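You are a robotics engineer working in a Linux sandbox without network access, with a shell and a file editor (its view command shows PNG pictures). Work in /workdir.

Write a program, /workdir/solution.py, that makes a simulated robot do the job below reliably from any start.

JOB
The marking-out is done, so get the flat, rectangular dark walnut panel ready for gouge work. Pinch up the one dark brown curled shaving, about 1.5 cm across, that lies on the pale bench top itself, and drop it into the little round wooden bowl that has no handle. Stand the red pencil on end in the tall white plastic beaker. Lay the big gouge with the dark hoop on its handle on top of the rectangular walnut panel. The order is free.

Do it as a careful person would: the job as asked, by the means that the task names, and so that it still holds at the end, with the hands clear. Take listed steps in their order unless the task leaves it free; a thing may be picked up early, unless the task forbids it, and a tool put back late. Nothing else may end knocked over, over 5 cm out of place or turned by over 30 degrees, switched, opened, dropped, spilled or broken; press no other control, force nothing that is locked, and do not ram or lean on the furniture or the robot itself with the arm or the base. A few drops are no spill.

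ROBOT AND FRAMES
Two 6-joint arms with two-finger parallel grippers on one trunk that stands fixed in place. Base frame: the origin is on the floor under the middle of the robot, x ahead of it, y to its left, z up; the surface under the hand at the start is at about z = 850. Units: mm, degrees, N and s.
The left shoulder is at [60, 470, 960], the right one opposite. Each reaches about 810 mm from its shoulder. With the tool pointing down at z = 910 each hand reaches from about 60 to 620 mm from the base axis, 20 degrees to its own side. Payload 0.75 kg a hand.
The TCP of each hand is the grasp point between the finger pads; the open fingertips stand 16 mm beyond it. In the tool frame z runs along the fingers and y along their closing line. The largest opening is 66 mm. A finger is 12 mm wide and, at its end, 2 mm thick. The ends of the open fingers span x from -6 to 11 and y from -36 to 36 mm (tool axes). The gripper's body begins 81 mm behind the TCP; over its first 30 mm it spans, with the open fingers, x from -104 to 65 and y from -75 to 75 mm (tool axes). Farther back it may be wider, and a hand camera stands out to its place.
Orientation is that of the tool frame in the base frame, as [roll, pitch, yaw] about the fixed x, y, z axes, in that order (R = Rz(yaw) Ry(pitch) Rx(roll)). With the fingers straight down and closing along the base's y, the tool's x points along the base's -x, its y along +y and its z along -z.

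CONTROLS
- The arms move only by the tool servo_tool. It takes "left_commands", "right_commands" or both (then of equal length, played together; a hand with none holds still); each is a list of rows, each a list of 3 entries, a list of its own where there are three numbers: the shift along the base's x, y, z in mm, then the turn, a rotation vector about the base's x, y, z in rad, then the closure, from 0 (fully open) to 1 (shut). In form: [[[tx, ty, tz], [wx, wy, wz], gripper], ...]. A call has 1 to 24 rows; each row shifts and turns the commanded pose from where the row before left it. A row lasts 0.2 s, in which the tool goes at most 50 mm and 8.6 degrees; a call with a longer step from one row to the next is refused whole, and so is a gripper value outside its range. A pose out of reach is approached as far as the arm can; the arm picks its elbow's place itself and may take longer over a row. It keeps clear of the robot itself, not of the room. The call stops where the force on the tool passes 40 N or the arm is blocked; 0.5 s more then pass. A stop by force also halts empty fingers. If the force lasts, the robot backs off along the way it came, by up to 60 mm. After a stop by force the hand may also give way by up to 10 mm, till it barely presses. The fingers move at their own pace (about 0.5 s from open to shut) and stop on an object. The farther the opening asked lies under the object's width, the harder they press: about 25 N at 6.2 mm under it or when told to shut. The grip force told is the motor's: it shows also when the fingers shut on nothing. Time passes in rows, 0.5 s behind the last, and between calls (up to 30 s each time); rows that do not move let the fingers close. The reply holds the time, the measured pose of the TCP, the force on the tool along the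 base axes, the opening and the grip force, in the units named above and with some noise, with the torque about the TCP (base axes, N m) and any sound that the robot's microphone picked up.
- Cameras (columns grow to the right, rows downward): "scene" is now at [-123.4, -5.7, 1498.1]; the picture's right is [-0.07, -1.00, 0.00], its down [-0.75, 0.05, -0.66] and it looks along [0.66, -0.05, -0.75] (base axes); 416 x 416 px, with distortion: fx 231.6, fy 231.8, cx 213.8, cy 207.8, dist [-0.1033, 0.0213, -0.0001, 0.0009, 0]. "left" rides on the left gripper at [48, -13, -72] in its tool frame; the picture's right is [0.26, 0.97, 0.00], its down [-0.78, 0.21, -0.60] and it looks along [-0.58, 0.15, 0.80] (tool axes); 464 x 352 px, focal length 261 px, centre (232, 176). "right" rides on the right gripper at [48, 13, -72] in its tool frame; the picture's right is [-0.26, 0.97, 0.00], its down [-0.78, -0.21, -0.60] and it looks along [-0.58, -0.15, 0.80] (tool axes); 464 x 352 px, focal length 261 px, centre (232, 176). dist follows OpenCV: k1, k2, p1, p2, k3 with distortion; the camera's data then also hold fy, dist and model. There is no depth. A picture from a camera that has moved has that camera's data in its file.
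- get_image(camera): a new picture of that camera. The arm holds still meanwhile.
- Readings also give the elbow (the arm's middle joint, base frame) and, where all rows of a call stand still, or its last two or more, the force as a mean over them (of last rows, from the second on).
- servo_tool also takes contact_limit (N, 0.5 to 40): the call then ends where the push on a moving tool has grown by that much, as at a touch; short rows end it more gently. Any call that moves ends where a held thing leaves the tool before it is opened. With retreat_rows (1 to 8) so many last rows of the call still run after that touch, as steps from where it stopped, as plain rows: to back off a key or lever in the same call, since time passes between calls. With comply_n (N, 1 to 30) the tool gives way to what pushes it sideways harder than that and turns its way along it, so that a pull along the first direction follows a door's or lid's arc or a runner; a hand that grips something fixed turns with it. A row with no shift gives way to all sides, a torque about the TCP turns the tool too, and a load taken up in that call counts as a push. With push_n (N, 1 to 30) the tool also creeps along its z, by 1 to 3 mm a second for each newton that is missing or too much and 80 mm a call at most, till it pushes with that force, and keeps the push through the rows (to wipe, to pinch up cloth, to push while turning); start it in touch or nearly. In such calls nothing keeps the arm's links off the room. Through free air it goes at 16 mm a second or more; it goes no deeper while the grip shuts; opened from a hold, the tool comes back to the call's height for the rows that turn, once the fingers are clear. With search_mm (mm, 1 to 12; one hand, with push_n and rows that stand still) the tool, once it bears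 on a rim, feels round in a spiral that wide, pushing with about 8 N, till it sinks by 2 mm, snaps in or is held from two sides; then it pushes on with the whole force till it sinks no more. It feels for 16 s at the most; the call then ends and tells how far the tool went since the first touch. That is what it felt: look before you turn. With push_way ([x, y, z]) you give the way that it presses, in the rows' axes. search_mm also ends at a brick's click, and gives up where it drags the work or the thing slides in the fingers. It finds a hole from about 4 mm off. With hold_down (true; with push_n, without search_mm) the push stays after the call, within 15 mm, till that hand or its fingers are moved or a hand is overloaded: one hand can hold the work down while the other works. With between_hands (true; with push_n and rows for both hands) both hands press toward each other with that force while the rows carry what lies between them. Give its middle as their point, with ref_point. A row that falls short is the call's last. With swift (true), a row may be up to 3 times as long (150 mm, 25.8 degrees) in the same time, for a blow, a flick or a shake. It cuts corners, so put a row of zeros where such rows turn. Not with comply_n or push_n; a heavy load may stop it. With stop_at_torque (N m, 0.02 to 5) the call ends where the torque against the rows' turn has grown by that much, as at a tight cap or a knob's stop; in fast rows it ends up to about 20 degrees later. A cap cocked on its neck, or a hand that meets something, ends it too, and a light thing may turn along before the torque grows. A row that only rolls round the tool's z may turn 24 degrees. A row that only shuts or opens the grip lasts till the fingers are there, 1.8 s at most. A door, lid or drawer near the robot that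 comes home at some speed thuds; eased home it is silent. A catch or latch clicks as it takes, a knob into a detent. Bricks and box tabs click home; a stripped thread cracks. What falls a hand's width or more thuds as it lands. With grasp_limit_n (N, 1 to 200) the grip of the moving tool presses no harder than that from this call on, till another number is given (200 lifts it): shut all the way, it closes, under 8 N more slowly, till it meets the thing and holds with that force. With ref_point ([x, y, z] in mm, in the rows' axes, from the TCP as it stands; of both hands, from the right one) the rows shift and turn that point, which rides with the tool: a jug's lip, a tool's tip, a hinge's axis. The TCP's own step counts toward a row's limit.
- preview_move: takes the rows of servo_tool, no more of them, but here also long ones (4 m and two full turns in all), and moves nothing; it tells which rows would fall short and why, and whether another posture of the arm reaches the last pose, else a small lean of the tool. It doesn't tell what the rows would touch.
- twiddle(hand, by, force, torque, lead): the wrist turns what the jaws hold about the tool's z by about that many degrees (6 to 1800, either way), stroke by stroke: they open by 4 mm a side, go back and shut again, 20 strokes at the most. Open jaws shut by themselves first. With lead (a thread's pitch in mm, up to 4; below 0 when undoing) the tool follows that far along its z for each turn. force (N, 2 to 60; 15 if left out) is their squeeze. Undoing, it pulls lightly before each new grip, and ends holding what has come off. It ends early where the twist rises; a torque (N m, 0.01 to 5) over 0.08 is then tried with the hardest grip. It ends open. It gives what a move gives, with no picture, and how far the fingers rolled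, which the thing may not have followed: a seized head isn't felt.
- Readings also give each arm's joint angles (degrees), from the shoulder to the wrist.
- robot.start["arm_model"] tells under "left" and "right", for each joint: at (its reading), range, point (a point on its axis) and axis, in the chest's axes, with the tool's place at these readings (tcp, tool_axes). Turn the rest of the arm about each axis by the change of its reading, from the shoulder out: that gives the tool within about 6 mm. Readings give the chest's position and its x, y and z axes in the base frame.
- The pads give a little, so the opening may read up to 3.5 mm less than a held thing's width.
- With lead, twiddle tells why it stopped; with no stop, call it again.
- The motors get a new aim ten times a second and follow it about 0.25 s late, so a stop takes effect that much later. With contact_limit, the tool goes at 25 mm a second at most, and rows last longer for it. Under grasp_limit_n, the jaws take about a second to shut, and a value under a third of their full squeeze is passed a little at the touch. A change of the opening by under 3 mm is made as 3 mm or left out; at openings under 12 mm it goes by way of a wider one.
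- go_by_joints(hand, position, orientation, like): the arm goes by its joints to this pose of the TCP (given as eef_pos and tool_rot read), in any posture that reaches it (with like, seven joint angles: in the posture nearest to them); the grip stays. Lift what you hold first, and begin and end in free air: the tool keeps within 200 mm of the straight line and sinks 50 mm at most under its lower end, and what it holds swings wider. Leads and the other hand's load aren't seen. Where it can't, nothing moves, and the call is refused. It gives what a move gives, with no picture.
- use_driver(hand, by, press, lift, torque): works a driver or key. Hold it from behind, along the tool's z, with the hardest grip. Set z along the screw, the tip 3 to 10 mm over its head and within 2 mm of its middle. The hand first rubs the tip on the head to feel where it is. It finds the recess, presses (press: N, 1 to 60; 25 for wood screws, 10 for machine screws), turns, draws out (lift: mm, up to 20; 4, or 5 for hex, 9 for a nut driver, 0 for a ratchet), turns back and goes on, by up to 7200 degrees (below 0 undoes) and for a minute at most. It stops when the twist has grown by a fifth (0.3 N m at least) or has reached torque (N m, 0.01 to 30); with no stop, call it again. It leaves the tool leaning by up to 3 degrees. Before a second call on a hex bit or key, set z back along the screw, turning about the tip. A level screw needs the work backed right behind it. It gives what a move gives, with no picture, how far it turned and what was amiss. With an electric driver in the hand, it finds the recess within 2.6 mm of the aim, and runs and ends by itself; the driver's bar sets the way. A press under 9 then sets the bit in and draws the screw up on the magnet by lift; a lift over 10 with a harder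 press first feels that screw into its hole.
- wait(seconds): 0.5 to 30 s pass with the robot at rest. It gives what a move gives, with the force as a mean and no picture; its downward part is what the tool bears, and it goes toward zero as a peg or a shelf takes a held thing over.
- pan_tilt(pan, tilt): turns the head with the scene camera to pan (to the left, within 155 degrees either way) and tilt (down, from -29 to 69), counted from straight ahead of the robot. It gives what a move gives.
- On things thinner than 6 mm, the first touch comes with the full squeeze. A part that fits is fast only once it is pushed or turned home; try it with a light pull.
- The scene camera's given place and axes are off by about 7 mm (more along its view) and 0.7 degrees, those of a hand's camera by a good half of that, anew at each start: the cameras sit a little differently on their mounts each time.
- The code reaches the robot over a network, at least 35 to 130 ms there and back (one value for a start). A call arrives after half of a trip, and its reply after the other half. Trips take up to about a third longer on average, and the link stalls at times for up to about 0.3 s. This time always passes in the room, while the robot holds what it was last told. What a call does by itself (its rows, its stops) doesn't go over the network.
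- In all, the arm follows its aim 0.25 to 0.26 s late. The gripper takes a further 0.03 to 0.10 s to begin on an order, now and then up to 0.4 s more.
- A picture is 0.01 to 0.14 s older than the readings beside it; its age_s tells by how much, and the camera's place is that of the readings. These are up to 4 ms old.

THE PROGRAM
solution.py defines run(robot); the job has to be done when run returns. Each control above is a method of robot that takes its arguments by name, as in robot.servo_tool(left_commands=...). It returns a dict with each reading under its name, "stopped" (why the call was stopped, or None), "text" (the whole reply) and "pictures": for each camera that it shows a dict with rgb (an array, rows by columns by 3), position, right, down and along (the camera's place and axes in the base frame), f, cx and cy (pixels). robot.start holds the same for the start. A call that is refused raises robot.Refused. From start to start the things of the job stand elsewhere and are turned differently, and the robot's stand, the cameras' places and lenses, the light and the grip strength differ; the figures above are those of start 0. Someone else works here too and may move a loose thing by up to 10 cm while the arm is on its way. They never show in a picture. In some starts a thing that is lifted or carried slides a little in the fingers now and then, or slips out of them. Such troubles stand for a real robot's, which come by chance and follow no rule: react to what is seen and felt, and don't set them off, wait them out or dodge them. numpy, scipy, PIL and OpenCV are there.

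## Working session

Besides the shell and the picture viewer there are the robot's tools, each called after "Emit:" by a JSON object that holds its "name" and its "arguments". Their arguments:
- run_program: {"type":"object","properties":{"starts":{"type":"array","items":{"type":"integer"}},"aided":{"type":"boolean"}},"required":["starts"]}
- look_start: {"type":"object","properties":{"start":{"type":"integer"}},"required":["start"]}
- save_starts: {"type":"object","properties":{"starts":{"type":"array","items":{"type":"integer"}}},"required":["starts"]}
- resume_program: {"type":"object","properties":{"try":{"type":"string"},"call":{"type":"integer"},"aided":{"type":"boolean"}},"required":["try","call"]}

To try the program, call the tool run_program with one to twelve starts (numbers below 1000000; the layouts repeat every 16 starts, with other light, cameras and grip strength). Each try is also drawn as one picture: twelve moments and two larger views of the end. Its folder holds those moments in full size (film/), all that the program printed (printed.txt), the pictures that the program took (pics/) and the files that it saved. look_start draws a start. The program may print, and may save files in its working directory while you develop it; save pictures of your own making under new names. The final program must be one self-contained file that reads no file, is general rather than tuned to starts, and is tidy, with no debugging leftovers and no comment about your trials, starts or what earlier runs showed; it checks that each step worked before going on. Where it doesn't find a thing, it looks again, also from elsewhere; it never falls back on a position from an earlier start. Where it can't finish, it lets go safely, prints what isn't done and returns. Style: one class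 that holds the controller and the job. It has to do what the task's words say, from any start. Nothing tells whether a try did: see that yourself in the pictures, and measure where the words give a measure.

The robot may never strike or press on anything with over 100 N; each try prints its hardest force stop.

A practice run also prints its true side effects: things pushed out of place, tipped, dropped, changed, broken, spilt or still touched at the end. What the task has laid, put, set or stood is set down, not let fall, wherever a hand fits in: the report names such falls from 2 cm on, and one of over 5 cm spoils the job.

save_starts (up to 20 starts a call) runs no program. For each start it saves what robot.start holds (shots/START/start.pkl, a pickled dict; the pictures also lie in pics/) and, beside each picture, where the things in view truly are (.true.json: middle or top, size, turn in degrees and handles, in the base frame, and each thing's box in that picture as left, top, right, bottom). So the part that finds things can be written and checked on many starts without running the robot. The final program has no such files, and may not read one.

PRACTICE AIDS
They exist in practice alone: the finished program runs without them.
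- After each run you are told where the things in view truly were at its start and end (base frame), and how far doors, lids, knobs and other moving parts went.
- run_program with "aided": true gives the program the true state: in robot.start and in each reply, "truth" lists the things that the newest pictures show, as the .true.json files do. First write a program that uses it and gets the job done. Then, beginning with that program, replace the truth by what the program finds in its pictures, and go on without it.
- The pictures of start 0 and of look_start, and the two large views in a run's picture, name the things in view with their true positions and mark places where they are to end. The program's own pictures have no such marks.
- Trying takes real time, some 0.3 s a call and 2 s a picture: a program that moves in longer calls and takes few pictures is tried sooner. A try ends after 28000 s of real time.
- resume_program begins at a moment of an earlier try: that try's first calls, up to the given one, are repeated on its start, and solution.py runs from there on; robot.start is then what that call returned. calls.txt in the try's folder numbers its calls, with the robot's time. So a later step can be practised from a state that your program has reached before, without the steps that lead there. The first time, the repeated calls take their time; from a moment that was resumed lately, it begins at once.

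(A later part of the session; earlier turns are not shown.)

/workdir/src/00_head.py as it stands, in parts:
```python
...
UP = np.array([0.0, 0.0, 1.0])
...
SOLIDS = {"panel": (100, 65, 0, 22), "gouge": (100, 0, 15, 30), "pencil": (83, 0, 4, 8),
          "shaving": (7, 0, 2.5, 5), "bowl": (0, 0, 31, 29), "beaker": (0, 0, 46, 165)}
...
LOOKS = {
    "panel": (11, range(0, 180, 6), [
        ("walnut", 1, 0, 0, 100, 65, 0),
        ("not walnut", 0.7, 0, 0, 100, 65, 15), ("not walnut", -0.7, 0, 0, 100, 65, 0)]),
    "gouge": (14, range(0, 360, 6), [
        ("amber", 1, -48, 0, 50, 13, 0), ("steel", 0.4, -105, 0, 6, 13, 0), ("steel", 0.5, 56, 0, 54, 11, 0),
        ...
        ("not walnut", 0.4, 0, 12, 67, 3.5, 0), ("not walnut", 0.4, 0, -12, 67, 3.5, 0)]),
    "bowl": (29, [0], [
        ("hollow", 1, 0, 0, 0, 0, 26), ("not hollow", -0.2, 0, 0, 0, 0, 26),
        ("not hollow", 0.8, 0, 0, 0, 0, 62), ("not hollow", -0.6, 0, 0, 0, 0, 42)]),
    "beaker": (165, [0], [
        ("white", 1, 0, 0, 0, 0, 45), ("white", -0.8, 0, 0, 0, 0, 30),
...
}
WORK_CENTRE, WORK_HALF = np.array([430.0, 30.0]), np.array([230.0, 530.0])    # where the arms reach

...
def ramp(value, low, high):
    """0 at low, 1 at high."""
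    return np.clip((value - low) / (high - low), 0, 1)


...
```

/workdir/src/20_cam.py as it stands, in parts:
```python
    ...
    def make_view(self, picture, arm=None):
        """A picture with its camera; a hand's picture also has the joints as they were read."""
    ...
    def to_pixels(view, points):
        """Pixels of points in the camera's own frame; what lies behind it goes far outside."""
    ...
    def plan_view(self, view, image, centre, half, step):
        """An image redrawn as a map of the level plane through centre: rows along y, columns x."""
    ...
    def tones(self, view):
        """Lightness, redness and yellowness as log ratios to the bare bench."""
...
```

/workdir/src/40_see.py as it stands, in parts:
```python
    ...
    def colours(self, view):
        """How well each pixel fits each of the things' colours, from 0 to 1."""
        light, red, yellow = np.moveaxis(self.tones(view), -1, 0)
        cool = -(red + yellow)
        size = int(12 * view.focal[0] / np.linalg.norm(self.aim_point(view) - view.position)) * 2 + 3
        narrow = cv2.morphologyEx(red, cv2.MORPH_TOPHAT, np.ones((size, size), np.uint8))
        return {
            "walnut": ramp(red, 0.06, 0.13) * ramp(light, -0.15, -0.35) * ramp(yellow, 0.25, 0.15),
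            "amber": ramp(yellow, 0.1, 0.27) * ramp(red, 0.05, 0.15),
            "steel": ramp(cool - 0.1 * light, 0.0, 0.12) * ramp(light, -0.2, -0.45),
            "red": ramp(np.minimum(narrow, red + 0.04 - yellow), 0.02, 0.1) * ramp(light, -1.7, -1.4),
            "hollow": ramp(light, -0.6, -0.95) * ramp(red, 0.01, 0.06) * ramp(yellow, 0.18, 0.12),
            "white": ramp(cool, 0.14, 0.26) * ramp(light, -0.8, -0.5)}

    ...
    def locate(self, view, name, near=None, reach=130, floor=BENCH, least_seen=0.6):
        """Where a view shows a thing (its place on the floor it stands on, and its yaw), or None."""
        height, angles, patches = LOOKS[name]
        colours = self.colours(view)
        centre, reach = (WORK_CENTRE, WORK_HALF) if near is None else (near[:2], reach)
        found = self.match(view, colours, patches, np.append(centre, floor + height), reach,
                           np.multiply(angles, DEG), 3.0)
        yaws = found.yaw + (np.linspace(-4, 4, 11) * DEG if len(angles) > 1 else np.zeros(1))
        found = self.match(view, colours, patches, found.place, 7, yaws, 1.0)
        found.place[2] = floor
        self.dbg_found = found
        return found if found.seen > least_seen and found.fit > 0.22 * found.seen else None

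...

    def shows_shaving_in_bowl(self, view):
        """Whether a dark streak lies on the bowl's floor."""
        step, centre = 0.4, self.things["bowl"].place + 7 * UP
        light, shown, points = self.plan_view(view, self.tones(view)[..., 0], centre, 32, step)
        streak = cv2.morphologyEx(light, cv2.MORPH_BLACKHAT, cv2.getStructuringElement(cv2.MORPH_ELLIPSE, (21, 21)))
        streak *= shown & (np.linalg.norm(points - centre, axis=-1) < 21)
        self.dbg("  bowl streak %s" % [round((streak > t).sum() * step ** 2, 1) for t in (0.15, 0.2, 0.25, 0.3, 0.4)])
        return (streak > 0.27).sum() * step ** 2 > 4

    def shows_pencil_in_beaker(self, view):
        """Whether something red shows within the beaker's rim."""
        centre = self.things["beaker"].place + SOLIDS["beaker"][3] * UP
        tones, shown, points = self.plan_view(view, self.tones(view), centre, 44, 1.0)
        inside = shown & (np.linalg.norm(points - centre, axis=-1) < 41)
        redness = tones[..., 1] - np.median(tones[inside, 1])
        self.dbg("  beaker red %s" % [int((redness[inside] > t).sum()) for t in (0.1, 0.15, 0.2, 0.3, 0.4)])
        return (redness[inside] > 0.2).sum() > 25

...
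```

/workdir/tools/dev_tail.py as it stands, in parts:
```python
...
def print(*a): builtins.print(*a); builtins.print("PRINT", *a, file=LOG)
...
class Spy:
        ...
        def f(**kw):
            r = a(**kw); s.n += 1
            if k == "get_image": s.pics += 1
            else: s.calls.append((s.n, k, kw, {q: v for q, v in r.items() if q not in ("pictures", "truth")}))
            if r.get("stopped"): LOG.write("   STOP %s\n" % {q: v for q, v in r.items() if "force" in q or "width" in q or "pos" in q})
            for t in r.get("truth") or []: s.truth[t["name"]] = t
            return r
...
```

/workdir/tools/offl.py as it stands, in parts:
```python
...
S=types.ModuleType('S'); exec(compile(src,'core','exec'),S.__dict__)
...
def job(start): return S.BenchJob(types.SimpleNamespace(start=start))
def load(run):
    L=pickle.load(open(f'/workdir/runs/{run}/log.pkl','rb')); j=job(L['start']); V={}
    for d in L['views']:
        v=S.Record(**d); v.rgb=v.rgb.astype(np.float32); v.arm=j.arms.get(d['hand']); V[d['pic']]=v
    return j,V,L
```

```bash
cd /workdir; cat src/80_job* src/90_tail*; cat tools/dev_tail.py tools/offl.py tools/pv.py tools/build.sh
```

```text
    # ------------------------------------------------------------------ handling things

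    def best_arm(self, name, plan):
        """The arm that can best take a thing, and what that costs."""
        costs = {key: plan(arm, self.find(name)).cost for key, arm in self.arms.items()}
        if np.isinf(min(costs.values())):
            return self.nearest_arm(self.find(name).place), np.inf
        return self.arms[min(costs, key=costs.get)], min(costs.values())

    @staticmethod
    def holds(arm):
        low, high = WIDTHS[arm.load.name]
        return arm.closure == 1 and low < arm.opening < high

    def check_hold(self, arm):
        if not self.holds(arm):
            raise RuntimeError("the %s is not in the fingers" % arm.load.name)

    def pick(self, arm, name, plan):
        """Hovers over a thing until it is seen to lie where it was expected, then takes it and lifts it."""
        for _ in range(4):
            planned = self.things[name]
            grasp = plan(arm, planned)
            if np.isinf(grasp.cost):
                raise RuntimeError("the %s hand cannot take the %s" % (arm.name, name))
            self.travel(arm, self.inverse(arm, grasp.position - HOVER * grasp.axes[:, 2], grasp.axes))
            if self.sight(arm, name, 20, least_seen=0.25) and self.apart(name, self.things[name], planned) < 14:
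                break
            self.measure(arm, name)
        else:
            raise RuntimeError("the %s is never where it was seen" % name)
        thing = self.things[name]
        spin = turn(2, wrap(thing.yaw - planned.yaw, np.pi))
        position, axes = thing.place + spin @ (grasp.position - planned.place), spin @ grasp.axes
        self.grip(arm, OPENINGS[name])
        to_panel_top = BENCH + SOLIDS["panel"][3] - thing.place[2] if thing.place[2] > BENCH else 0
        self.touch_down(arm, position, axes, above=6 + max(to_panel_top, 0))
        self.grip(arm, 0, SQUEEZE[name])
        self.dbg("  gripped %s width %.1f force %s" % (name, arm.opening, self.reading[arm.name + "_finger_force"]))
        arm.load = self.as_load(name, thing, *self.pose(arm))
        self.check_hold(arm)
        self.shift(arm, position + LIFT * UP, axes, SLOW)
        self.check_hold(arm)

    def carry(self, arm, position, axes):
        """Takes the load to a pose: straight, and so no higher than need be, where the way is clear."""
        path = self.straight_path(arm, position, axes)
        if np.isfinite(self.strain(arm, path)).all() and self.clearance(arm, path, arm.opening, arm.load).min() > 12:
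            self.glide(arm, path, CAREFUL)
        else:
            self.travel(arm, path[-1], CAREFUL)
        self.check_hold(arm)

    def let_go(self, arm, opening, way):
        """Opens the fingers a little, draws back along way, and opens them fully."""
        self.grip(arm, opening)
        arm.load = None
        position, axes = self.pose(arm)
        self.shift(arm, position + way, axes, SLOW)
        self.grip(arm, WIDEST)

    def lay_down(self, arm, plan):
        """Lowers the load from above its planned place until it rests there."""
        name = arm.load.name
        self.touch_down(arm, plan.position, plan.axes, above=10, beyond=12)
        self.check_hold(arm)
        self.things[name] = Record(place=plan.place, yaw=plan.yaw, by_hand=True)
        self.from_head.pop(name, None)
        self.let_go(arm, OPENINGS[name], -HOVER * plan.axes[:, 2])

    def put_back(self, arm):
        """Lays the load where it was taken."""
        thing = self.things[arm.load.name]
        axes = turn(2, thing.yaw) @ arm.load.axes
        position = thing.place - axes @ arm.load.foot
        self.carry(arm, position + LIFT * UP, axes)
        self.lay_down(arm, Record(position=position, axes=axes, place=thing.place, yaw=thing.yaw))

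    def recover(self, arm):
        """After a failed attempt: backs off, sets down whatever is held and takes the hand away."""
        position, axes = self.pose(arm)
        inside = "beaker" in self.things and self.clearance(arm, self.joints(arm), 0, arm.load, ("bench",)) < 0
        if inside or self.clearance(arm, self.joints(arm), arm.opening) < 20:
            self.shift(arm, position + (OVER_RIM if inside and arm.load and position[2] > BENCH + 120 else 35) * UP, axes, SLOW)
        if arm.load and self.holds(arm):
            self.put_back(arm)
        arm.load = None
        self.grip(arm, WIDEST)
        self.park(arm)

    # ------------------------------------------------------------------ the job

    def shaving_is_in_bowl(self):
        arm = self.nearest_arm(self.find("bowl").place)
        return self.shows_shaving_in_bowl(self.measure(arm, "bowl", CLOSE_LOOK))

    def put_shaving_in_bowl(self):
        arm, _ = self.best_arm("shaving", self.plan_shaving_grasp)
        self.measure(arm, "shaving")
        self.survey(LOOKS)
        self.pick(arm, "shaving", self.plan_shaving_grasp)
        for _ in range(4):
            planned, drop = self.things["bowl"], self.plan_drop(arm)
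            if np.isinf(drop.cost):
                break
            self.carry(arm, drop.position + 80 * UP, drop.axes)
            if self.sight(arm, "bowl") and self.apart("bowl", self.things["bowl"], planned) < 15:
                position = drop.position + self.things["bowl"].place - planned.place
                self.shift(arm, position + 20 * UP, drop.axes)
                self.shift(arm, position, drop.axes, CREEP)
                self.check_hold(arm)
                self.let_go(arm, RELEASE, LIFT * UP)
                del self.things["shaving"]
                return
            self.measure(arm, "bowl")
        raise RuntimeError("the bowl cannot be reached")

    def pencil_is_in_beaker(self):
        arm = self.nearest_arm(self.find("beaker").place)
        return self.shows_pencil_in_beaker(self.measure(arm, "beaker"))

    def move_pencil(self):
        """Turns and shifts the pencil on the bench, to where its end can be taken."""
        arm, _ = self.best_arm("pencil", self.plan_middle_grasp)
        self.park(arm)
        view = self.scene_view()
        self.measure(arm, "pencil")
        self.pick(arm, "pencil", self.plan_middle_grasp)
        plan = self.plan_better_place(arm, arm.load, view)
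        if np.isinf(plan.cost):
            raise RuntimeError("there is no better place for the pencil")
        self.carry(arm, plan.position + LIFT * UP, plan.axes)
        self.lay_down(arm, plan)

    def stand_pencil_in_beaker(self):
        self.measure(self.best_arm("pencil", self.plan_pencil_grasp)[0], "pencil")
        self.survey(LOOKS)
        if self.best_arm("pencil", self.plan_pencil_grasp)[1] > 6.5:
            self.move_pencil()
            self.measure(self.best_arm("pencil", self.plan_pencil_grasp)[0], "pencil")
        arm, _ = self.best_arm("pencil", self.plan_pencil_grasp)
        self.pick(arm, "pencil", self.plan_pencil_grasp)
        for _ in range(5):
            planned, plan = self.things["beaker"], self.plan_insertion(arm, arm.load)
            if np.isinf(plan.cost):
                break
            foot = self.pencil_ends(arm.load)[0]
            self.carry(arm, plan.position + OVER_RIM * UP, plan.axes)
            balls = self.locate_held_pencil(self.scene_view(), arm)
            if balls is not None and np.linalg.norm(balls[-1] - foot) > 9:
                arm.load.balls[:, :3] = balls
            elif not self.survey(["beaker"]) or not self.things["beaker"].by_hand:
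                self.measure(arm, "beaker")
            elif self.things["beaker"] is planned:
                self.shift(arm, plan.position + 60 * UP, plan.axes)
                self.touch_down(arm, plan.position, plan.axes, above=12, beyond=4)
                self.check_hold(arm)
                self.let_go(arm, RELEASE, LIFT * UP - 15 * plan.axes[:, 2])
                del self.things["pencil"]
                return
        raise RuntimeError("the pencil cannot be brought over the beaker")

    def gouge_is_on_panel(self):
        arm, _ = self.best_arm("gouge", self.plan_gouge_grasp)
        self.measure(arm, "panel")
        self.measure(arm, "gouge")
        gouge = self.things["gouge"]
        return self.over_panel(gouge.place + np.outer([-65, 0, 55], heading(gouge.yaw))).min() > 8

    def lay_gouge_on_panel(self):
        arm, _ = self.best_arm("gouge", self.plan_gouge_grasp)
        self.calibrate(arm)
        self.survey(["panel", "bowl", "beaker"])
        self.pick(arm, "gouge", self.plan_gouge_grasp)
        for _ in range(4):
            planned, plan = self.things["panel"], self.plan_laying(arm, arm.load)
            if np.isinf(plan.cost):
                break
            self.carry(arm, plan.position + 35 * UP, plan.axes)
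            self.survey(["panel"])
            self.dbg(self.hand_view(arm) and "")
            if self.apart("panel", self.things["panel"], planned) < 15:
                return self.lay_down(arm, plan)
        raise RuntimeError("the gouge cannot be brought over the panel")

    def attempt(self, is_done, do):
        """Does a step until it is seen to be done; tells whether it is."""
        for tried in range(ATTEMPTS + 1):
            try:
                self.dbg("== %s %d" % (do.__name__, tried))
                if is_done():
                    return True
                if tried < ATTEMPTS:
                    do()
            except RuntimeError as trouble:
                print("Trying again, since", trouble)
                for arm in self.arms.values():
                    self.recover(arm)
                self.survey(LOOKS)
        return False

    def set_up(self):
        """Takes the arms out of the head's view, to poses from which their commands are counted."""
        for arm in self.arms.values():
            self.reading = self.robot.go_by_joints(
                hand=arm.name, position=self.parking_place(arm).tolist(), orientation=[180, 0, 180],
                like=self.reading[arm.name + "_joint angles"])
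            arm.command = self.parking_place(arm), FINGERS_DOWN
        self.reading = self.robot.pan_tilt(pan=0, tilt=48)
        self.survey(LOOKS)

    def run(self):
        self.set_up()
        steps = {"the shaving is not in the bowl": (self.shaving_is_in_bowl, self.put_shaving_in_bowl),
                 "the pencil is not in the beaker": (self.pencil_is_in_beaker, self.stand_pencil_in_beaker),
                 "the gouge is not on the panel": (self.gouge_is_on_panel, self.lay_gouge_on_panel)}
        undone = [words for words, step in steps.items() if not self.attempt(*step)]
        for arm in self.arms.values():
            self.park(arm)
        print("Not done: " + "; ".join(undone) if undone else "All done.")


def run(robot):
    BenchJob(robot).run()


import pickle, time, traceback, re, builtins
LOG = open("log.txt", "w")
def print(*a): builtins.print(*a); builtins.print("PRINT", *a, file=LOG)
np.set_printoptions(precision=1, suppress=True, linewidth=220)
class Spy:
    def __init__(s, robot): s.r = robot; s.n = 0; s.truth = {}; s.pics = 0; s.calls = []
    def __getattr__(s, k):
        a = getattr(s.r, k)
        if k in ("start", "Refused"): return a
        def f(**kw):
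            r = a(**kw); s.n += 1
            if k == "get_image": s.pics += 1
            else: s.calls.append((s.n, k, kw, {q: v for q, v in r.items() if q not in ("pictures", "truth")}))
            if r.get("stopped"): LOG.write("   STOP %s\n" % {q: v for q, v in r.items() if "force" in q or "width" in q or "pos" in q})
            for t in r.get("truth") or []: s.truth[t["name"]] = t
            return r
        return f
TRUE = {'panel': 'walnut panel', 'gouge': 'hooped carving gouge', 'pencil': 'pencil', 'bowl': 'small wooden bowl', 'beaker': 'white plastic beaker', 'shaving': 'curled shaving'}
class Dev(BenchJob):
    saved = []
    def dbg(s, text):
        text = re.sub(r"np\.float\d+|namespace|array", "", text); text = re.sub(r"(\.\d\d)\d+", r"\1", text)
        LOG.write("[%d p%d t%.0f] %s\n" % (s.robot.n, s.robot.pics, s.reading["time_s"], text)); LOG.flush()
    def keep(s, v):
        d = dict(vars(v)); a = d.pop("arm"); d["rgb"] = d["rgb"].astype(np.uint8); d["hand"] = a and a.name
        d["things"] = {k: dict(vars(t)) for k, t in s.things.items()}; d["truth"] = dict(s.robot.truth); d["n"] = s.robot.n; d["pic"] = s.robot.pics
        d["arms"] = {k: dict(errors=a.errors.copy(), pose=s.pose(a), opening=a.opening, load=a.load and dict(vars(a.load)), cal=a.tips is not None) for k, a in s.arms.items()}
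        d["shift"] = s.scene_shift.copy(); d["offsets"] = dict(s.offsets)
        s.saved.append(d); return v
    def hand_view(s, arm): return s.keep(super().hand_view(arm))
    def scene_view(s): return s.keep(super().scene_view())
    def sight(s, arm, name, *a, **k):
        r = super().sight(arm, name, *a, **k); t = s.robot.truth.get(TRUE[name])
        if r and t: s.dbg("      vs truth %s %s %.1f z %s" % (name, s.things[name].place[:2] - t["centre"][:2], wrap(s.things[name].yaw - t["yaw"] * DEG, np.pi) / DEG, t["foot_top_z"]))
        return r
def run(robot):
    job = Dev(Spy(robot))
    try: job.run()
    except Exception: print(traceback.format_exc())
    finally:
        print("calls", job.robot.n, "pics", job.robot.pics, "time", job.reading["time_s"], "cpu %.0f" % time.process_time())
        pickle.dump(dict(views=job.saved, start=robot.start, calls=job.robot.calls), open("log.pkl", "wb"))
import sys, glob, pickle, time, types, numpy as np, cv2
np.set_printoptions(precision=1,suppress=True,linewidth=200)
src=''.join(open(f).read() for f in sorted(glob.glob('/workdir/src/[0-8]*.py')))
S=types.ModuleType('S'); exec(compile(src,'core','exec'),S.__dict__)
S.BenchJob.dbg=lambda s,t:None
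def job(start): return S.BenchJob(types.SimpleNamespace(start=start))
def load(run):
    L=pickle.load(open(f'/workdir/runs/{run}/log.pkl','rb')); j=job(L['start']); V={}
    for d in L['views']:
        v=S.Record(**d); v.rgb=v.rgb.astype(np.float32); v.arm=j.arms.get(d['hand']); V[d['pic']]=v
    return j,V,L
import sys, pickle, cv2, numpy as np
# pv.py run scale cols pic numbers...  -> viz/m.png
run,sc,cols=sys.argv[1],float(sys.argv[2]),int(sys.argv[3])
ims=[]
for a in sys.argv[4:]:
    r,_,k=a.rpartition(':'); L=pickle.load(open(f'runs/{r or run}/log.pkl','rb'))
    v=[v for v in L['views'] if v['pic']==int(k)][0]
    im=cv2.resize(v['rgb'][...,::-1],None,fx=sc,fy=sc,interpolation=cv2.INTER_CUBIC if sc>=1 else cv2.INTER_AREA).copy()
    cv2.putText(im,a,(3,14),0,0.5,(0,255,0),1); ims.append(im)
H=max(i.shape[0] for i in ims); W=max(i.shape[1] for i in ims)
G=np.zeros((-(-len(ims)//cols)*H,cols*W,3),np.uint8)
for k,i in enumerate(ims): G[k//cols*H:k//cols*H+i.shape[0],k%cols*W:k%cols*W+i.shape[1]]=i
cv2.imwrite('viz/m.png',G)
#!/bin/bash
cd /workdir
if [ "$1" = final ]; then cat src/*.py | grep -v 'self\.dbg' > solution.py; else cat src/[0-8]*.py tools/dev_tail.py > solution.py; fi
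python -m py_compile solution.py && wc -l solution.py
```

View /workdir/start0/pics/000_scene.png

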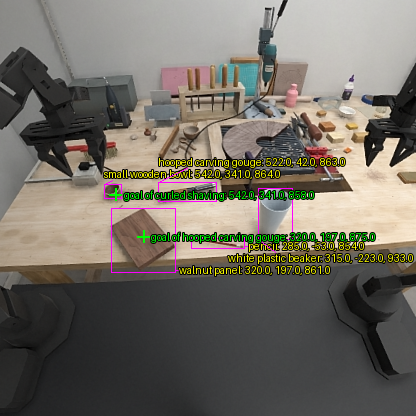

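```bash
cd /workdir; cat tools/t_scene.py; ls runs shots/0 shots/0/pics; cat shots/0/pics/000_scene.true.json | python -c "
import json,sys
d=json.load(sys.stdin)
for t in (d if isinstance(d,list) else d.get('things',d)): print(t)
" | cut -c1-260
```

```text
import sys; sys.path.insert(0,'tools')
from offl import *
import json
np.set_printoptions(precision=2)
N={'panel':'walnut panel','gouge':'hooped carving gouge','pencil':'pencil','bowl':'small wooden bowl','beaker':'white plastic beaker'}
F={n:[] for n in N}; Fa={n:[] for n in N}; E={n:[] for n in N}
for s in range(76):
    d=pickle.load(open(f'shots/{s}/start.pkl','rb')); j=job(d); T={t['name']:t for t in json.load(open(f'shots/{s}/pics/000_scene.true.json'))['things']}
    v=j.make_view(d['pictures']['scene']); es={}
    for n in N:
        r=j.locate(v,n); f=j.dbg_found; t=T[N[n]]; e=f.place[:2]-t['centre'][:2]; m=360 if n=='gouge' else 180
        dy=(np.degrees(f.yaw)-t['yaw']+m/2)%m-m/2 if n in('panel','gouge','pencil') else 0
        if not r or np.hypot(*e)>40 or abs(dy)>5: print(s,n,'%.2f'%f.fit,e,dy)
        F[n].append(f.fit); es[n]=np.r_[e,dy]
        # best false match, with the thing masked out
        u=j.to_pixels(v,(f.place+[0,0,S.LOOKS[n][0]]-v.position)@v.axes); old=v.free.copy(); b=t['box']; v.free[b[1]-6:b[3]+6,b[0]-6:b[2]+6]=0
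        j.locate(v,n); g=j.dbg_found; Fa[n].append((round(float(g.fit),2),round(float(g.seen),2),s,*g.place[:2].astype(int).tolist())); v.free=old
    for n in N: E[n].append(es[n]-np.r_[np.mean([es[k][:2] for k in N],0),0])
for n in N: print(n,'fit',np.percentile(F[n],[0,10,50,100]),'false',sorted(Fa[n])[-2:],'bias',np.mean(E[n],0),'sd',np.std(E[n],0))
runs:
002_start0
003_start9
004_start0
004_start2
004_start5
005_start5
007_start1
007_start18
008_start1
008_start18
009_start4
012_start10
012_start13
012_start4
013_start0
013_start4
013_start7

shots/0:
pics
start.pkl

shots/0/pics:
000_left.json
000_left.png
000_left.true.json
000_right.json
000_right.png
000_right.true.json
000_scene.json
000_scene.png
000_scene.true.json
{'name': 'small wooden bowl', 'centre': [542.0, 341.0, 864.0], 'size': [64.0, 62.0, 29.0], 'yaw': -75.0, 'tilt': 0, 'foot_top_z': [850.0, 879.0], 'box': [104, 184, 121, 198]}
{'name': 'pencil', 'centre': [285.0, -53.0, 854.0], 'size': [172.0, 8.0, 8.0], 'yaw': 75.0, 'tilt': 0, 'foot_top_z': [850.0, 858.0], 'box': [191, 238, 244, 248]}
{'name': 'white plastic beaker', 'centre': [315.0, -223.0, 933.0], 'size': [92.0, 90.0, 165.0], 'yaw': -51.0, 'tilt': 0, 'foot_top_z': [850.0, 1015.0], 'box': [258, 188, 292, 239]}
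{'name': 'hooped carving gouge', 'centre': [522.0, 42.0, 863.0], 'size': [230.0, 31.0, 31.0], 'yaw': -76.0, 'tilt': 1, 'foot_top_z': [845.0, 882.0], 'box': [158, 182, 216, 201]}
{'name': 'walnut panel', 'centre': [320.0, 197.0, 861.0], 'size': [200.0, 130.0, 22.0], 'yaw': -144.0, 'tilt': 0, 'foot_top_z': [850.0, 872.0], 'box': [111, 208, 175, 272]}
```

```bash
cd /workdir; cat > tools/t_bowl_view.py <<'E'
import sys; sys.path.insert(0,'tools')
from offl import *
import json
ims=[]
for s in list(range(0,16))+list(range(32,40)):
    d=pickle.load(open(f'shots/{s}/start.pkl','rb')); j=job(d); T={t['name']:t for t in json.load(open(f'shots/{s}/pics/000_scene.true.json'))['things']}
    v=j.make_view(d['pictures']['scene']); c=np.array(T['small wooden bowl']['centre']); c[2]=879
    im,_,_=j.plan_view(v,v.rgb,c,75,1.0); im=np.clip(im,0,255).astype(np.uint8)[...,::-1]
    im=np.ascontiguousarray(np.transpose(im,(1,0,2))[::-1,::-1]); cv2.putText(im,str(s),(2,12),0,0.4,(0,255,0),1)
    ims.append(im)
G=np.vstack([np.hstack(ims[k:k+6]) for k in range(0,24,6)]); cv2.imwrite('viz/m.png',G)
E
python tools/t_bowl_view.py
```

```text
(no output)
```

View /workdir/viz/m.png

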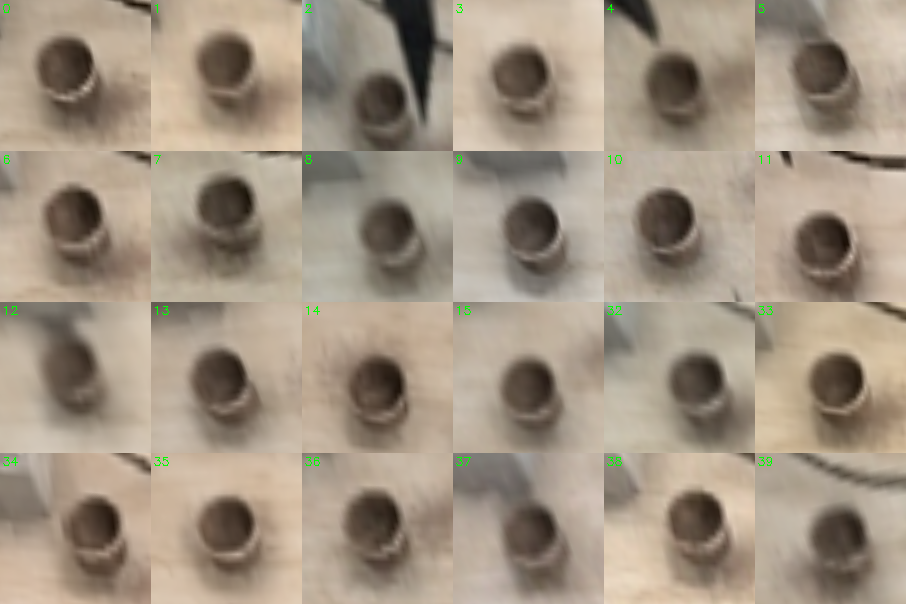

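```bash
cd /workdir; cat > tools/t_bowl.py <<'E'
import sys; sys.path.insert(0,'tools')
from offl import *
import json, os
np.set_printoptions(precision=2)
NAME=sys.argv[1] if len(sys.argv)>1 else 'bowl'
N={'panel':'walnut panel','gouge':'hooped carving gouge','pencil':'pencil','bowl':'small wooden bowl','beaker':'white plastic beaker'}
def cases():
    for s in range(0,76):
        d=pickle.load(open(f'shots/{s}/start.pkl','rb')); j=job(d); T={t['name']:t for t in json.load(open(f'shots/{s}/pics/000_scene.true.json'))['things']}
        yield 's%d'%s,j,j.make_view(d['pictures']['scene']),T[N[NAME]]
    for run in sorted(os.listdir('runs')):
        if not os.path.exists(f'runs/{run}/log.pkl') or run<'009': continue
        j,V,L=load(run); t={t['name']:t for t in L['start']['truth']}.get(N[NAME]) if 'truth' in L['start'] else None
        if t is None: continue
        for k,v in V.items():
            if k<=16: yield '%s:%d%s'%(run,k,(v.hand or 'S')[0]),j,v,t
R=[]
for key,j,v,t in cases():
    c=np.array(t['centre'],float); c[2]=850+S.LOOKS[NAME][0]
    u=j.to_pixels(v,(c-v.position)@v.axes); inview=(20<u[0]<v.free.shape[1]-20) and (20<u[1]<v.free.shape[0]-20) and v.free[int(u[1]),int(u[0])] and (v.position[2]-c[2])>0.45*np.linalg.norm(v.position-c)
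    fit=None
    if inview:
        j.locate(v,NAME,c,45); f=j.dbg_found; fit=f.fit; e=f.place[:2]-c[:2]; c[:2]=f.place[:2]
        u=j.to_pixels(v,(c-v.position)@v.axes)
    old=v.free.copy(); r=int(30*v.focal[0]/np.linalg.norm(c-v.position))+2
    cv2.circle(v.free,(int(u[0]),int(u[1])),r,0,-1)
    j.locate(v,NAME); g=j.dbg_found; v.free=old
    R.append((key,fit,f.seen if inview else 0,e if inview else None,g.fit,g.seen,g.place[:2].round()))
for kind,sel in (('head',lambda k:k[0]=='s' or k[-1]=='S'),('hand',lambda k:k[-1] in 'lr')):
    P=[r for r in R if sel(r[0]) and r[1] is not None and r[2]>0.6]
    print(kind,len(P),'fit',np.percentile([r[1] for r in P],[0,5,25,50,100]))
    for r in sorted(P,key=lambda r:r[1])[:5]: print('   low',r[0],'%.2f seen %.2f'%r[1:3],r[3])
    for r in sorted([r for r in R if sel(r[0]) and r[5]>0.6],key=lambda r:-r[4])[:5]: print('   false',r[0],'%.2f seen %.2f'%r[4:6],r[6])
print([ (r[0],r[3].round(1).tolist()) for r in R if r[1] is not None and r[0].startswith('009') and r[0][-1]=='l' and r[2]>0.6])
E
time python tools/t_bowl.py
```

```text
head 87 fit [-0.02  0.06  0.21  0.32  0.57]
   low s34 -0.02 seen 1.00 [  0. -20.]
   low s6 -0.02 seen 1.00 [9. 0.]
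   low s55 0.04 seen 1.00 [-8. -3.]
   low 013_start0:15S 0.05 seen 1.00 [7. 9.]
   low 013_start0:2S 0.06 seen 1.00 [7. 9.]
   false 012_start13:1S 0.16 seen 1.00 [ 493. -106.]
   false s24 0.15 seen 1.00 [194. 326.]
   false s14 0.13 seen 1.00 [ 481. -222.]
   false s34 0.13 seen 1.00 [ 552. -288.]
   false s72 0.01 seen 1.00 [ 505. -166.]
hand 20 fit [-0.    0.04  0.36  0.52  0.67]
   low 012_start13:4l -0.00 seen 1.00 [-14.  -2.]
   low 013_start7:3l 0.04 seen 1.00 [ 3. -5.]
   low 013_start4:10l 0.31 seen 0.75 [ 3. -8.]
   low 013_start0:3l 0.35 seen 1.00 [-15.   7.]
   low 012_start13:2l 0.35 seen 1.00 [-3.  1.]
   false 012_start10:14r 0.53 seen 0.68 [ 633. -315.]
   false 013_start7:14r 0.51 seen 0.85 [ 667. -488.]
   false 013_start7:15r 0.41 seen 0.83 [ 546. -196.]
   false 013_start0:12r 0.41 seen 0.83 [ 632. -191.]
   false 009_start4:15r 0.37 seen 0.87 [ 563. -382.]
[('009_start4:2l', [-9.0, 20.0]), ('009_start4:6l', [3.0, -8.0]), ('009_start4:7l', [4.0, -8.0]), ('009_start4:10l', [3.0, -11.0]), ('009_start4:11l', [4.0, -8.0]), ('009_start4:12l', [4.0, -8.0]), ('009_start4:13l', [5.0, -8.0])]
real	0m16.762s
user	0m14.792s
sys	0m1.804s
```

```bash
cd /workdir; python - <<'E'
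import re
p='src/00_head.py'; s=open(p).read()
a=s.index('    "bowl": (29'); b=s.index('    "beaker": (165')
s=s[:a]+'''    "bowl": (29, range(0, 360, 30), [
        ("hollow", 1, 0, 0, 0, 0, 26), ("not dark", 0.4, 0, 0, 0, 0, 34), ("not dark", -0.4, 0, 0, 0, 0, 29),
        ("not dark", 0.7, -42, 0, 6, 26, 0), ("not dark", 0.7, -6, 42, 26, 6, 0), ("not dark", 0.7, -6, -42, 26, 6, 0),
        ("not dark", 0.7, 76, 0, 6, 26, 0)]),
'''+s[b:]
open(p,'w').write(s)
p='src/40_see.py'; s=open(p).read()
s=s.replace('''            "hollow": ramp(light, -0.6, -0.95) * ramp(red, 0.01, 0.06) * ramp(yellow, 0.18, 0.12),
''','''            "dark": ramp(light, -0.45, -0.9),
            "hollow": ramp(light, -0.5, -0.85) * ramp(red, 0.01, 0.06) * ramp(yellow, 0.2, 0.14),
''')
open(p,'w').write(s)
E
time python tools/t_bowl.py
```

```text
head 87 fit [0.48 0.53 0.62 0.67 0.82]
   low s34 0.48 seen 1.00 [  3. -19.]
   low s2 0.52 seen 1.00 [-27.  -2.]
   low 009_start4:8S 0.52 seen 1.00 [-11.   5.]
   low s75 0.52 seen 1.00 [ 0. -6.]
   low s70 0.52 seen 1.00 [ 2. -5.]
   false 012_start13:1S 0.52 seen 1.00 [ 492. -106.]
   false s66 0.40 seen 1.00 [ 544. -466.]
   false s42 0.40 seen 1.00 [ 492. -218.]
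   false s30 0.39 seen 1.00 [ 488. -381.]
   false s18 0.35 seen 1.00 [ 537. -447.]
hand 20 fit [0.57 0.61 0.69 0.75 0.87]
   low 012_start13:4l 0.57 seen 1.00 [-12.  -2.]
   low 012_start13:2l 0.61 seen 1.00 [-2.  1.]
   low 013_start4:10l 0.63 seen 0.75 [ 3. -8.]
   low 013_start0:3l 0.68 seen 1.00 [-13.   6.]
   low 013_start4:15l 0.68 seen 0.80 [ 3. -8.]
   false 009_start4:15r 0.61 seen 0.86 [ 564. -381.]
   false 013_start0:10l 0.59 seen 0.99 [ 665. -177.]
   false 013_start0:8l 0.52 seen 0.99 [ 493. -190.]
   false 013_start7:15r 0.50 seen 0.86 [ 545. -195.]
   false 013_start7:10l 0.44 seen 1.00 [ 542. -114.]
[('009_start4:2l', [-8.0, 19.0]), ('009_start4:6l', [3.0, -8.0]), ('009_start4:7l', [4.0, -9.0]), ('009_start4:10l', [3.0, -10.0]), ('009_start4:11l', [4.0, -8.0]), ('009_start4:12l', [4.0, -8.0]), ('009_start4:13l', [5.0, -8.0])]
real	1m16.621s
user	1m15.153s
sys	0m1.169s
```

```bash
cd /workdir; cat > tools/pp.py <<'E'
# pp.py key:x:y[:z] ...  plan views
import sys; sys.path.insert(0,'tools')
from offl import *
ims=[]
for a in sys.argv[1:]:
    p=a.split(':')
    if p[0][0]=='s':
        d=pickle.load(open(f'shots/{p[0][1:]}/start.pkl','rb')); j=job(d); v=j.make_view(d['pictures']['scene']); q=p[1:]
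    else:
        j,V,L=load(p[0]); v=V[int(p[1])]; q=p[2:]
    c=np.array([float(q[0]),float(q[1]),float(q[2]) if len(q)>2 else 879])
    im,_,_=j.plan_view(v,v.rgb,c,90,1.0); im=np.clip(im,0,255).astype(np.uint8)[...,::-1]
    im=np.ascontiguousarray(np.transpose(im,(1,0,2))[::-1,::-1]); cv2.putText(im,':'.join(p[:2]),(2,12),0,0.4,(0,255,0),1); cv2.circle(im,(90,90),29,(0,255,255),1)
    ims.append(im)
while len(ims)%5: ims.append(ims[0]*0)
cv2.imwrite('viz/m.png',np.vstack([np.hstack(ims[k:k+5]) for k in range(0,len(ims),5)]))
E
python tools/pp.py 012_start13:1:492:-106 s66:544:-466 s42:492:-218 s30:488:-381 009_start4:15:564:-381 013_start0:10:665:-177 013_start0:8:493:-190 013_start7:15:545:-195 013_start7:10:542:-114 012_start13:4:480:250
```

```text
(no output)
```

View /workdir/viz/m.png

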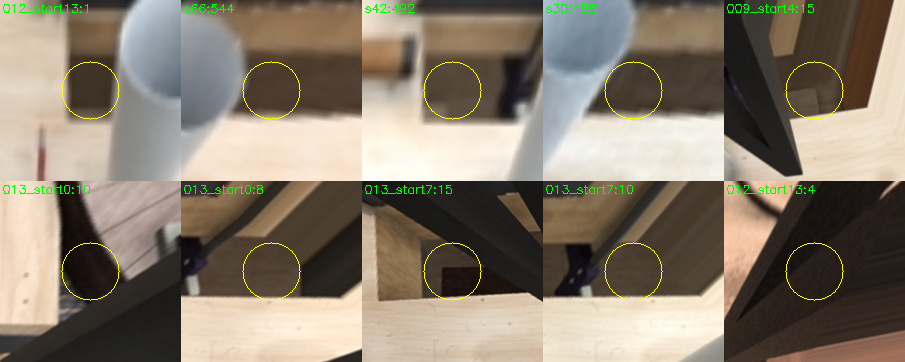

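```bash
cd /workdir; sed -i 's/^R=\[\]$/if len(sys.argv)>2: exec(sys.argv[2])\nR=[]/' tools/t_bowl.py
export OMP_NUM_THREADS=1 OPENBLAS_NUM_THREADS=1
python - <<'E'
p='src/40_see.py'; s=open(p).read()
s=s.replace('"dark": ramp(light, -0.45, -0.9)','"dark": ramp(light, -0.6, -1.05)')
open(p,'w').write(s)
E
(python tools/t_bowl.py bowl "S.LOOKS['bowl']=(29,[0],[('hollow',1,0,0,0,0,26),('not dark',0.6,0,0,0,0,46),('not dark',-0.6,0,0,0,0,29)])" > /tmp/a.txt &
python tools/t_bowl.py bowl "S.LOOKS['bowl']=(29,range(0,360,30),[('hollow',1,0,0,0,0,26),('not dark',0.6,0,0,0,0,34),('not dark',-0.6,0,0,0,0,29),('not dark',1.5,-42,0,6,26,0),('not dark',1.5,-6,42,26,6,0),('not dark',1.5,-6,-42,26,6,0),('not dark',1.5,76,0,6,26,0)])" > /tmp/b.txt; wait); cat /tmp/a.txt /tmp/b.txt | cut -c1-220
```

```text
head 87 fit [0.35 0.45 0.54 0.6  0.73]
   low s75 0.35 seen 1.00 [ 1. -7.]
   low s34 0.39 seen 1.00 [  4. -19.]
   low s2 0.40 seen 1.00 [-27.  -1.]
   low s7 0.42 seen 1.00 [22.  0.]
   low s70 0.44 seen 1.00 [ 2. -5.]
   false 012_start13:1S 0.34 seen 1.00 [ 496. -106.]
   false s45 0.11 seen 1.00 [ 484. -106.]
   false s42 0.08 seen 1.00 [ 496. -216.]
   false s27 0.06 seen 1.00 [ 645. -468.]
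hand 20 fit [0.42 0.47 0.55 0.69 0.87]
   low 012_start13:4l 0.42 seen 1.00 [-11.  -3.]
   low 013_start0:3l 0.47 seen 1.00 [-14.   6.]
   low 012_start13:2l 0.53 seen 1.00 [-3.  1.]
   low 012_start4:2l 0.55 seen 1.00 [-9. 20.]
   low 013_start4:2l 0.55 seen 1.00 [-8. 20.]
   false 009_start4:15r 0.40 seen 0.86 [ 564. -381.]
   false 013_start7:3l 0.36 seen 0.61 [559. 334.]
   false 013_start0:14r 0.28 seen 0.81 [ 608. -507.]
   false 013_start7:15r 0.28 seen 0.91 [ 544. -191.]
   false 013_start0:10l 0.25 seen 0.99 [ 665. -177.]
[('009_start4:2l', [-8.0, 20.0]), ('009_start4:6l', [3.0, -8.0]), ('009_start4:7l', [4.0, -8.0]), ('009_start4:10l', [4.0, -10.0]), ('009_start4:11l', [4.0, -8.0]), ('009_start4:12l', [4.0, -8.0]), ('009_start4:13l', [5.
head 87 fit [0.46 0.56 0.65 0.7  0.84]
   low s75 0.46 seen 1.00 [-1. -7.]
   low s2 0.50 seen 1.00 [-28.  -1.]
   low s34 0.51 seen 1.00 [  3. -19.]
   low 009_start4:8S 0.54 seen 1.00 [-11.   5.]
   low s70 0.55 seen 1.00 [ 2. -5.]
   false 012_start13:1S 0.50 seen 1.00 [ 492. -105.]
   false s42 0.31 seen 1.00 [ 496. -220.]
   false s45 0.29 seen 1.00 [ 481. -106.]
   false s66 0.27 seen 1.00 [ 542. -465.]
   false s14 0.22 seen 1.00 [ 474. -225.]
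hand 20 fit [0.58 0.62 0.69 0.76 0.88]
   low 012_start13:4l 0.58 seen 1.00 [-12.  -2.]
   low 012_start13:2l 0.62 seen 1.00 [-3.  1.]
   low 013_start4:10l 0.63 seen 0.75 [ 3. -8.]
   low 013_start4:15l 0.69 seen 0.80 [ 3. -8.]
   low 013_start0:3l 0.69 seen 1.00 [-13.   6.]
   false 009_start4:15r 0.57 seen 0.86 [ 564. -381.]
   false 013_start7:15r 0.48 seen 0.90 [ 545. -191.]
   false 013_start0:10l 0.48 seen 0.99 [ 664. -177.]
   false 013_start0:14r 0.30 seen 0.80 [ 527. -307.]
   false 012_start13:7l 0.30 seen 0.61 [635. -62.]
[('009_start4:2l', [-8.0, 19.0]), ('009_start4:6l', [3.0, -8.0]), ('009_start4:7l', [4.0, -8.0]), ('009_start4:10l', [3.0, -10.0]), ('009_start4:11l', [4.0, -8.0]), ('009_start4:12l', [4.0, -8.0]), ('009_start4:13l', [5.
```

```bash
cd /workdir; python - <<'E'
p='src/00_head.py'; s=open(p).read()
a=s.index('    "bowl": (29'); b=s.index('    "beaker": (165')
s=s[:a]+'''    "bowl": (29, [0], [
        ("hollow", 1, 0, 0, 0, 0, 26), ("not dark", 0.6, 0, 0, 0, 0, 46), ("not dark", -0.6, 0, 0, 0, 0, 29)]),
'''+s[b:]
s=s.replace('''WORK_CENTRE, WORK_HALF''','''LEAST_FIT = {"panel": 0.22, "gouge": 0.22, "pencil": 0.17, "bowl": 0.3, "beaker": 0.22}
WORK_CENTRE, WORK_HALF''')
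open(p,'w').write(s)
p='src/40_see.py'; s=open(p).read()
s=s.replace("found.fit > 0.22 * found.seen","found.fit > LEAST_FIT[name] * found.seen")
open(p,'w').write(s)
E
cat > tools/t_inbowl.py <<'E'
import sys; sys.path.insert(0,'tools')
from offl import *
ims=[]
for a in sys.argv[1:]:
    r,k=a.split(':'); j,V,L=load(r); v=V[int(k)]
    t={t['name']:t for t in L['start']['truth']}['small wooden bowl'] if 'truth' in L['start'] else None
    f=j.locate(v,'bowl',v.things['bowl']['place'],40); c=f.place+[0,0,7]
    im,_,_=j.plan_view(v,v.rgb,c,36,0.4); tn,_,_=j.plan_view(v,j.tones(v),c,36,0.4)
    im=np.clip(im*1.8,0,255).astype(np.uint8)[...,::-1].copy(); cv2.putText(im,a[:3]+a[9:]+' d%.0f'%np.linalg.norm(v.position-c),(2,12),0,0.4,(0,255,0),1)
    g=lambda x,lo,hi: cv2.cvtColor((S.ramp(x,lo,hi)*255).astype(np.uint8),cv2.COLOR_GRAY2BGR)
    ims.append(np.vstack([im,g(tn[...,1]-tn[...,2],-0.1,0.25)]))
cv2.imwrite('viz/m.png',np.hstack(ims))
E
python tools/t_inbowl.py 009_start4:7 009_start4:12 009_start4:13 013_start4:6 013_start7:13
```

```text
(no output)
```

View /workdir/viz/m.png

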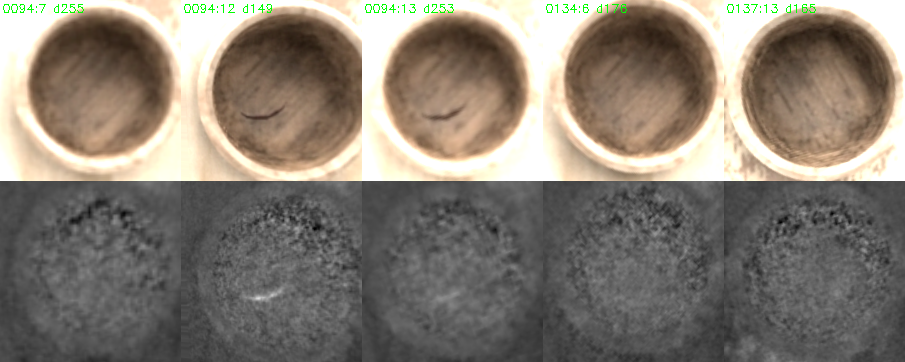

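```bash
cd /workdir; python - <<'E'
p='src/40_see.py'; s=open(p).read()
a=s.index('    def shows_shaving_in_bowl'); b=s.index('    def shows_pencil_in_beaker')
s=s[:a]+'''    def streak_in_bowl(self, view):
        """How plainly a thin dark streak shows in the bowl: its darkness summed over its area."""
        step, centre = 0.4, self.things["bowl"].place + SOLIDS["bowl"][3] * UP
        light, shown, points = self.plan_view(view, self.tones(view)[..., 0], centre, 32, step)
        inside = shown & (np.linalg.norm(points - centre, axis=-1) < 25)
        disc = cv2.getStructuringElement(cv2.MORPH_ELLIPSE, (15, 15))
        depth = cv2.morphologyEx(np.where(inside, light, light.min()), cv2.MORPH_BLACKHAT, disc) * inside
        _, labels = cv2.connectedComponents(np.uint8(depth > 0.16))
        return np.bincount(labels.ravel(), (depth * (labels > 0)).ravel()).max() * step ** 2

'''+s[b:]
open(p,'w').write(s)
E
cat > tools/t_streak.py <<'E'
import sys,os; sys.path.insert(0,'tools')
from offl import *
for run in sorted(os.listdir('runs')):
    if not os.path.exists(f'runs/{run}/log.pkl') or run<(sys.argv[1] if len(sys.argv)>1 else '009'): continue
    j,V,L=load(run); out=[]
    for k,v in V.items():
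        if v.hand and 'bowl' in v.things and np.linalg.norm(v.position-v.things['bowl']['place'])<300:
            f=j.locate(v,'bowl',v.things['bowl']['place'],30)
            if f and f.seen>0.95:
                j.things['bowl']=f; out.append('%d(d%.0f):%.1f'%(k,np.linalg.norm(v.position-f.place),j.streak_in_bowl(v)))
    print(run,' '.join(out))
E
python tools/t_streak.py
```

```text
009_start4 2(d289):0.1 6(d260):4.4 7(d262):3.7 10(d206):7.8 12(d156):10.1 13(d260):10.6 26(d253):5.7
012_start10 
012_start13 
012_start4 2(d289):0.2
013_start0 
013_start4 2(d290):0.1 6(d182):4.9 8(d253):5.0 13(d252):11.0 18(d251):8.2 23(d249):3.9 28(d250):2.9 33(d255):3.9 36(d178):12.3
013_start7 13(d172):37.2
```

```bash
cd /workdir; cat > tools/t_inbowl.py <<'E'
import sys; sys.path.insert(0,'tools')
from offl import *
ims=[]
for a in sys.argv[1:]:
    r,k=a.split(':'); j,V,L=load(r); v=V[int(k)]
    f=j.locate(v,'bowl',v.things['bowl']['place'],40); c=f.place+[0,0,29]; j.things['bowl']=f
    im,_,_=j.plan_view(v,v.rgb,c,32,0.4)
    sc=j.streak_in_bowl(v)
    im=np.clip(im*1.8,0,255).astype(np.uint8)[...,::-1].copy(); cv2.putText(im,a[:3]+a[9:]+' %.1f'%sc,(2,12),0,0.4,(0,160,0),1); cv2.circle(im,(80,80),62,(0,255,255),1)
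    g=lambda x,lo,hi: cv2.cvtColor((S.ramp(x,lo,hi)*255).astype(np.uint8),cv2.COLOR_GRAY2BGR)
    ims.append(np.vstack([im,g(j.dbg_depth,0,0.5)]))
cv2.imwrite('viz/m.png',np.hstack(ims))
E
sed -i 's/^        _, labels = cv2.connectedComponents(np.uint8(depth > 0.16))/        self.dbg_depth = depth\n&/' src/40_see.py
python tools/t_inbowl.py 009_start4:10 009_start4:12 009_start4:26 013_start4:13 013_start4:36 013_start7:13
```

```text
(no output)
```

View /workdir/viz/m.png

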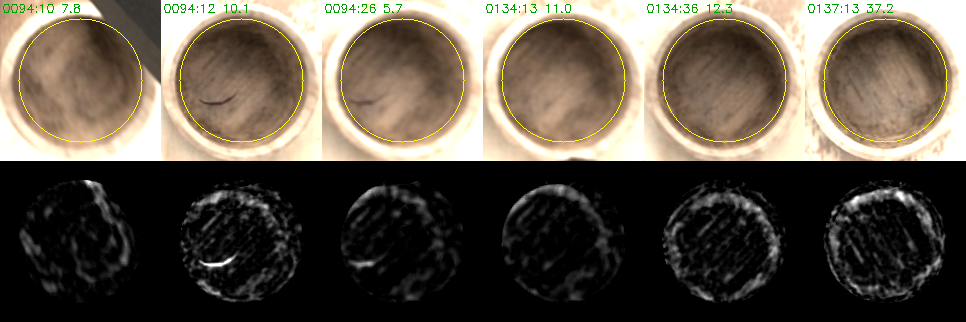

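```bash
cd /workdir; sed -i 's/axis=-1) < 25)$/axis=-1) < 22)/; s/cv2.MORPH_ELLIPSE, (15, 15))$/cv2.MORPH_ELLIPSE, (11, 11))/' src/40_see.py; python tools/t_streak.py; python tools/t_inbowl.py 009_start4:10 009_start4:12 009_start4:26 013_start4:13 013_start4:36 013_start7:13
```

```text
009_start4 2(d289):0.0 6(d260):0.0 7(d262):0.4 10(d206):0.5 12(d156):8.6 13(d260):8.3 26(d253):2.4
012_start10 
012_start13 
012_start4 2(d289):0.0
013_start0 
013_start4 2(d290):0.0 6(d182):1.2 8(d253):0.7 13(d252):0.0 18(d251):0.1 23(d249):0.1 28(d250):0.0 33(d255):0.2 36(d178):1.1
013_start7 13(d172):4.6
```

```bash
cd /workdir; python - <<'E'
p='src/40_see.py'; s=open(p).read()
s=s.replace('''        disc = cv2.getStructuringElement(cv2.MORPH_ELLIPSE, (11, 11))
        depth = cv2.morphologyEx(np.where(inside, light, light.min()), cv2.MORPH_BLACKHAT, disc) * inside
''','''        light = np.exp(light - np.percentile(light[inside], 75)) * inside
        disc = cv2.getStructuringElement(cv2.MORPH_ELLIPSE, (11, 11))
        depth = cv2.morphologyEx(light, cv2.MORPH_BLACKHAT, disc) * inside
''').replace("depth > 0.16","depth > 0.12")
open(p,'w').write(s)
E
python tools/t_streak.py
```

```text
009_start4 2(d289):0.0 6(d260):0.0 7(d262):0.2 10(d206):0.1 12(d156):7.8 13(d260):8.1 26(d253):2.2
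012_start10 
012_start13 
012_start4 2(d289):0.0
013_start0 
013_start4 2(d290):0.0 6(d182):0.8 8(d253):0.0 13(d252):0.1 18(d251):0.2 23(d249):0.2 28(d250):0.1 33(d255):0.0 36(d178):0.7
013_start7 13(d172):0.9
```

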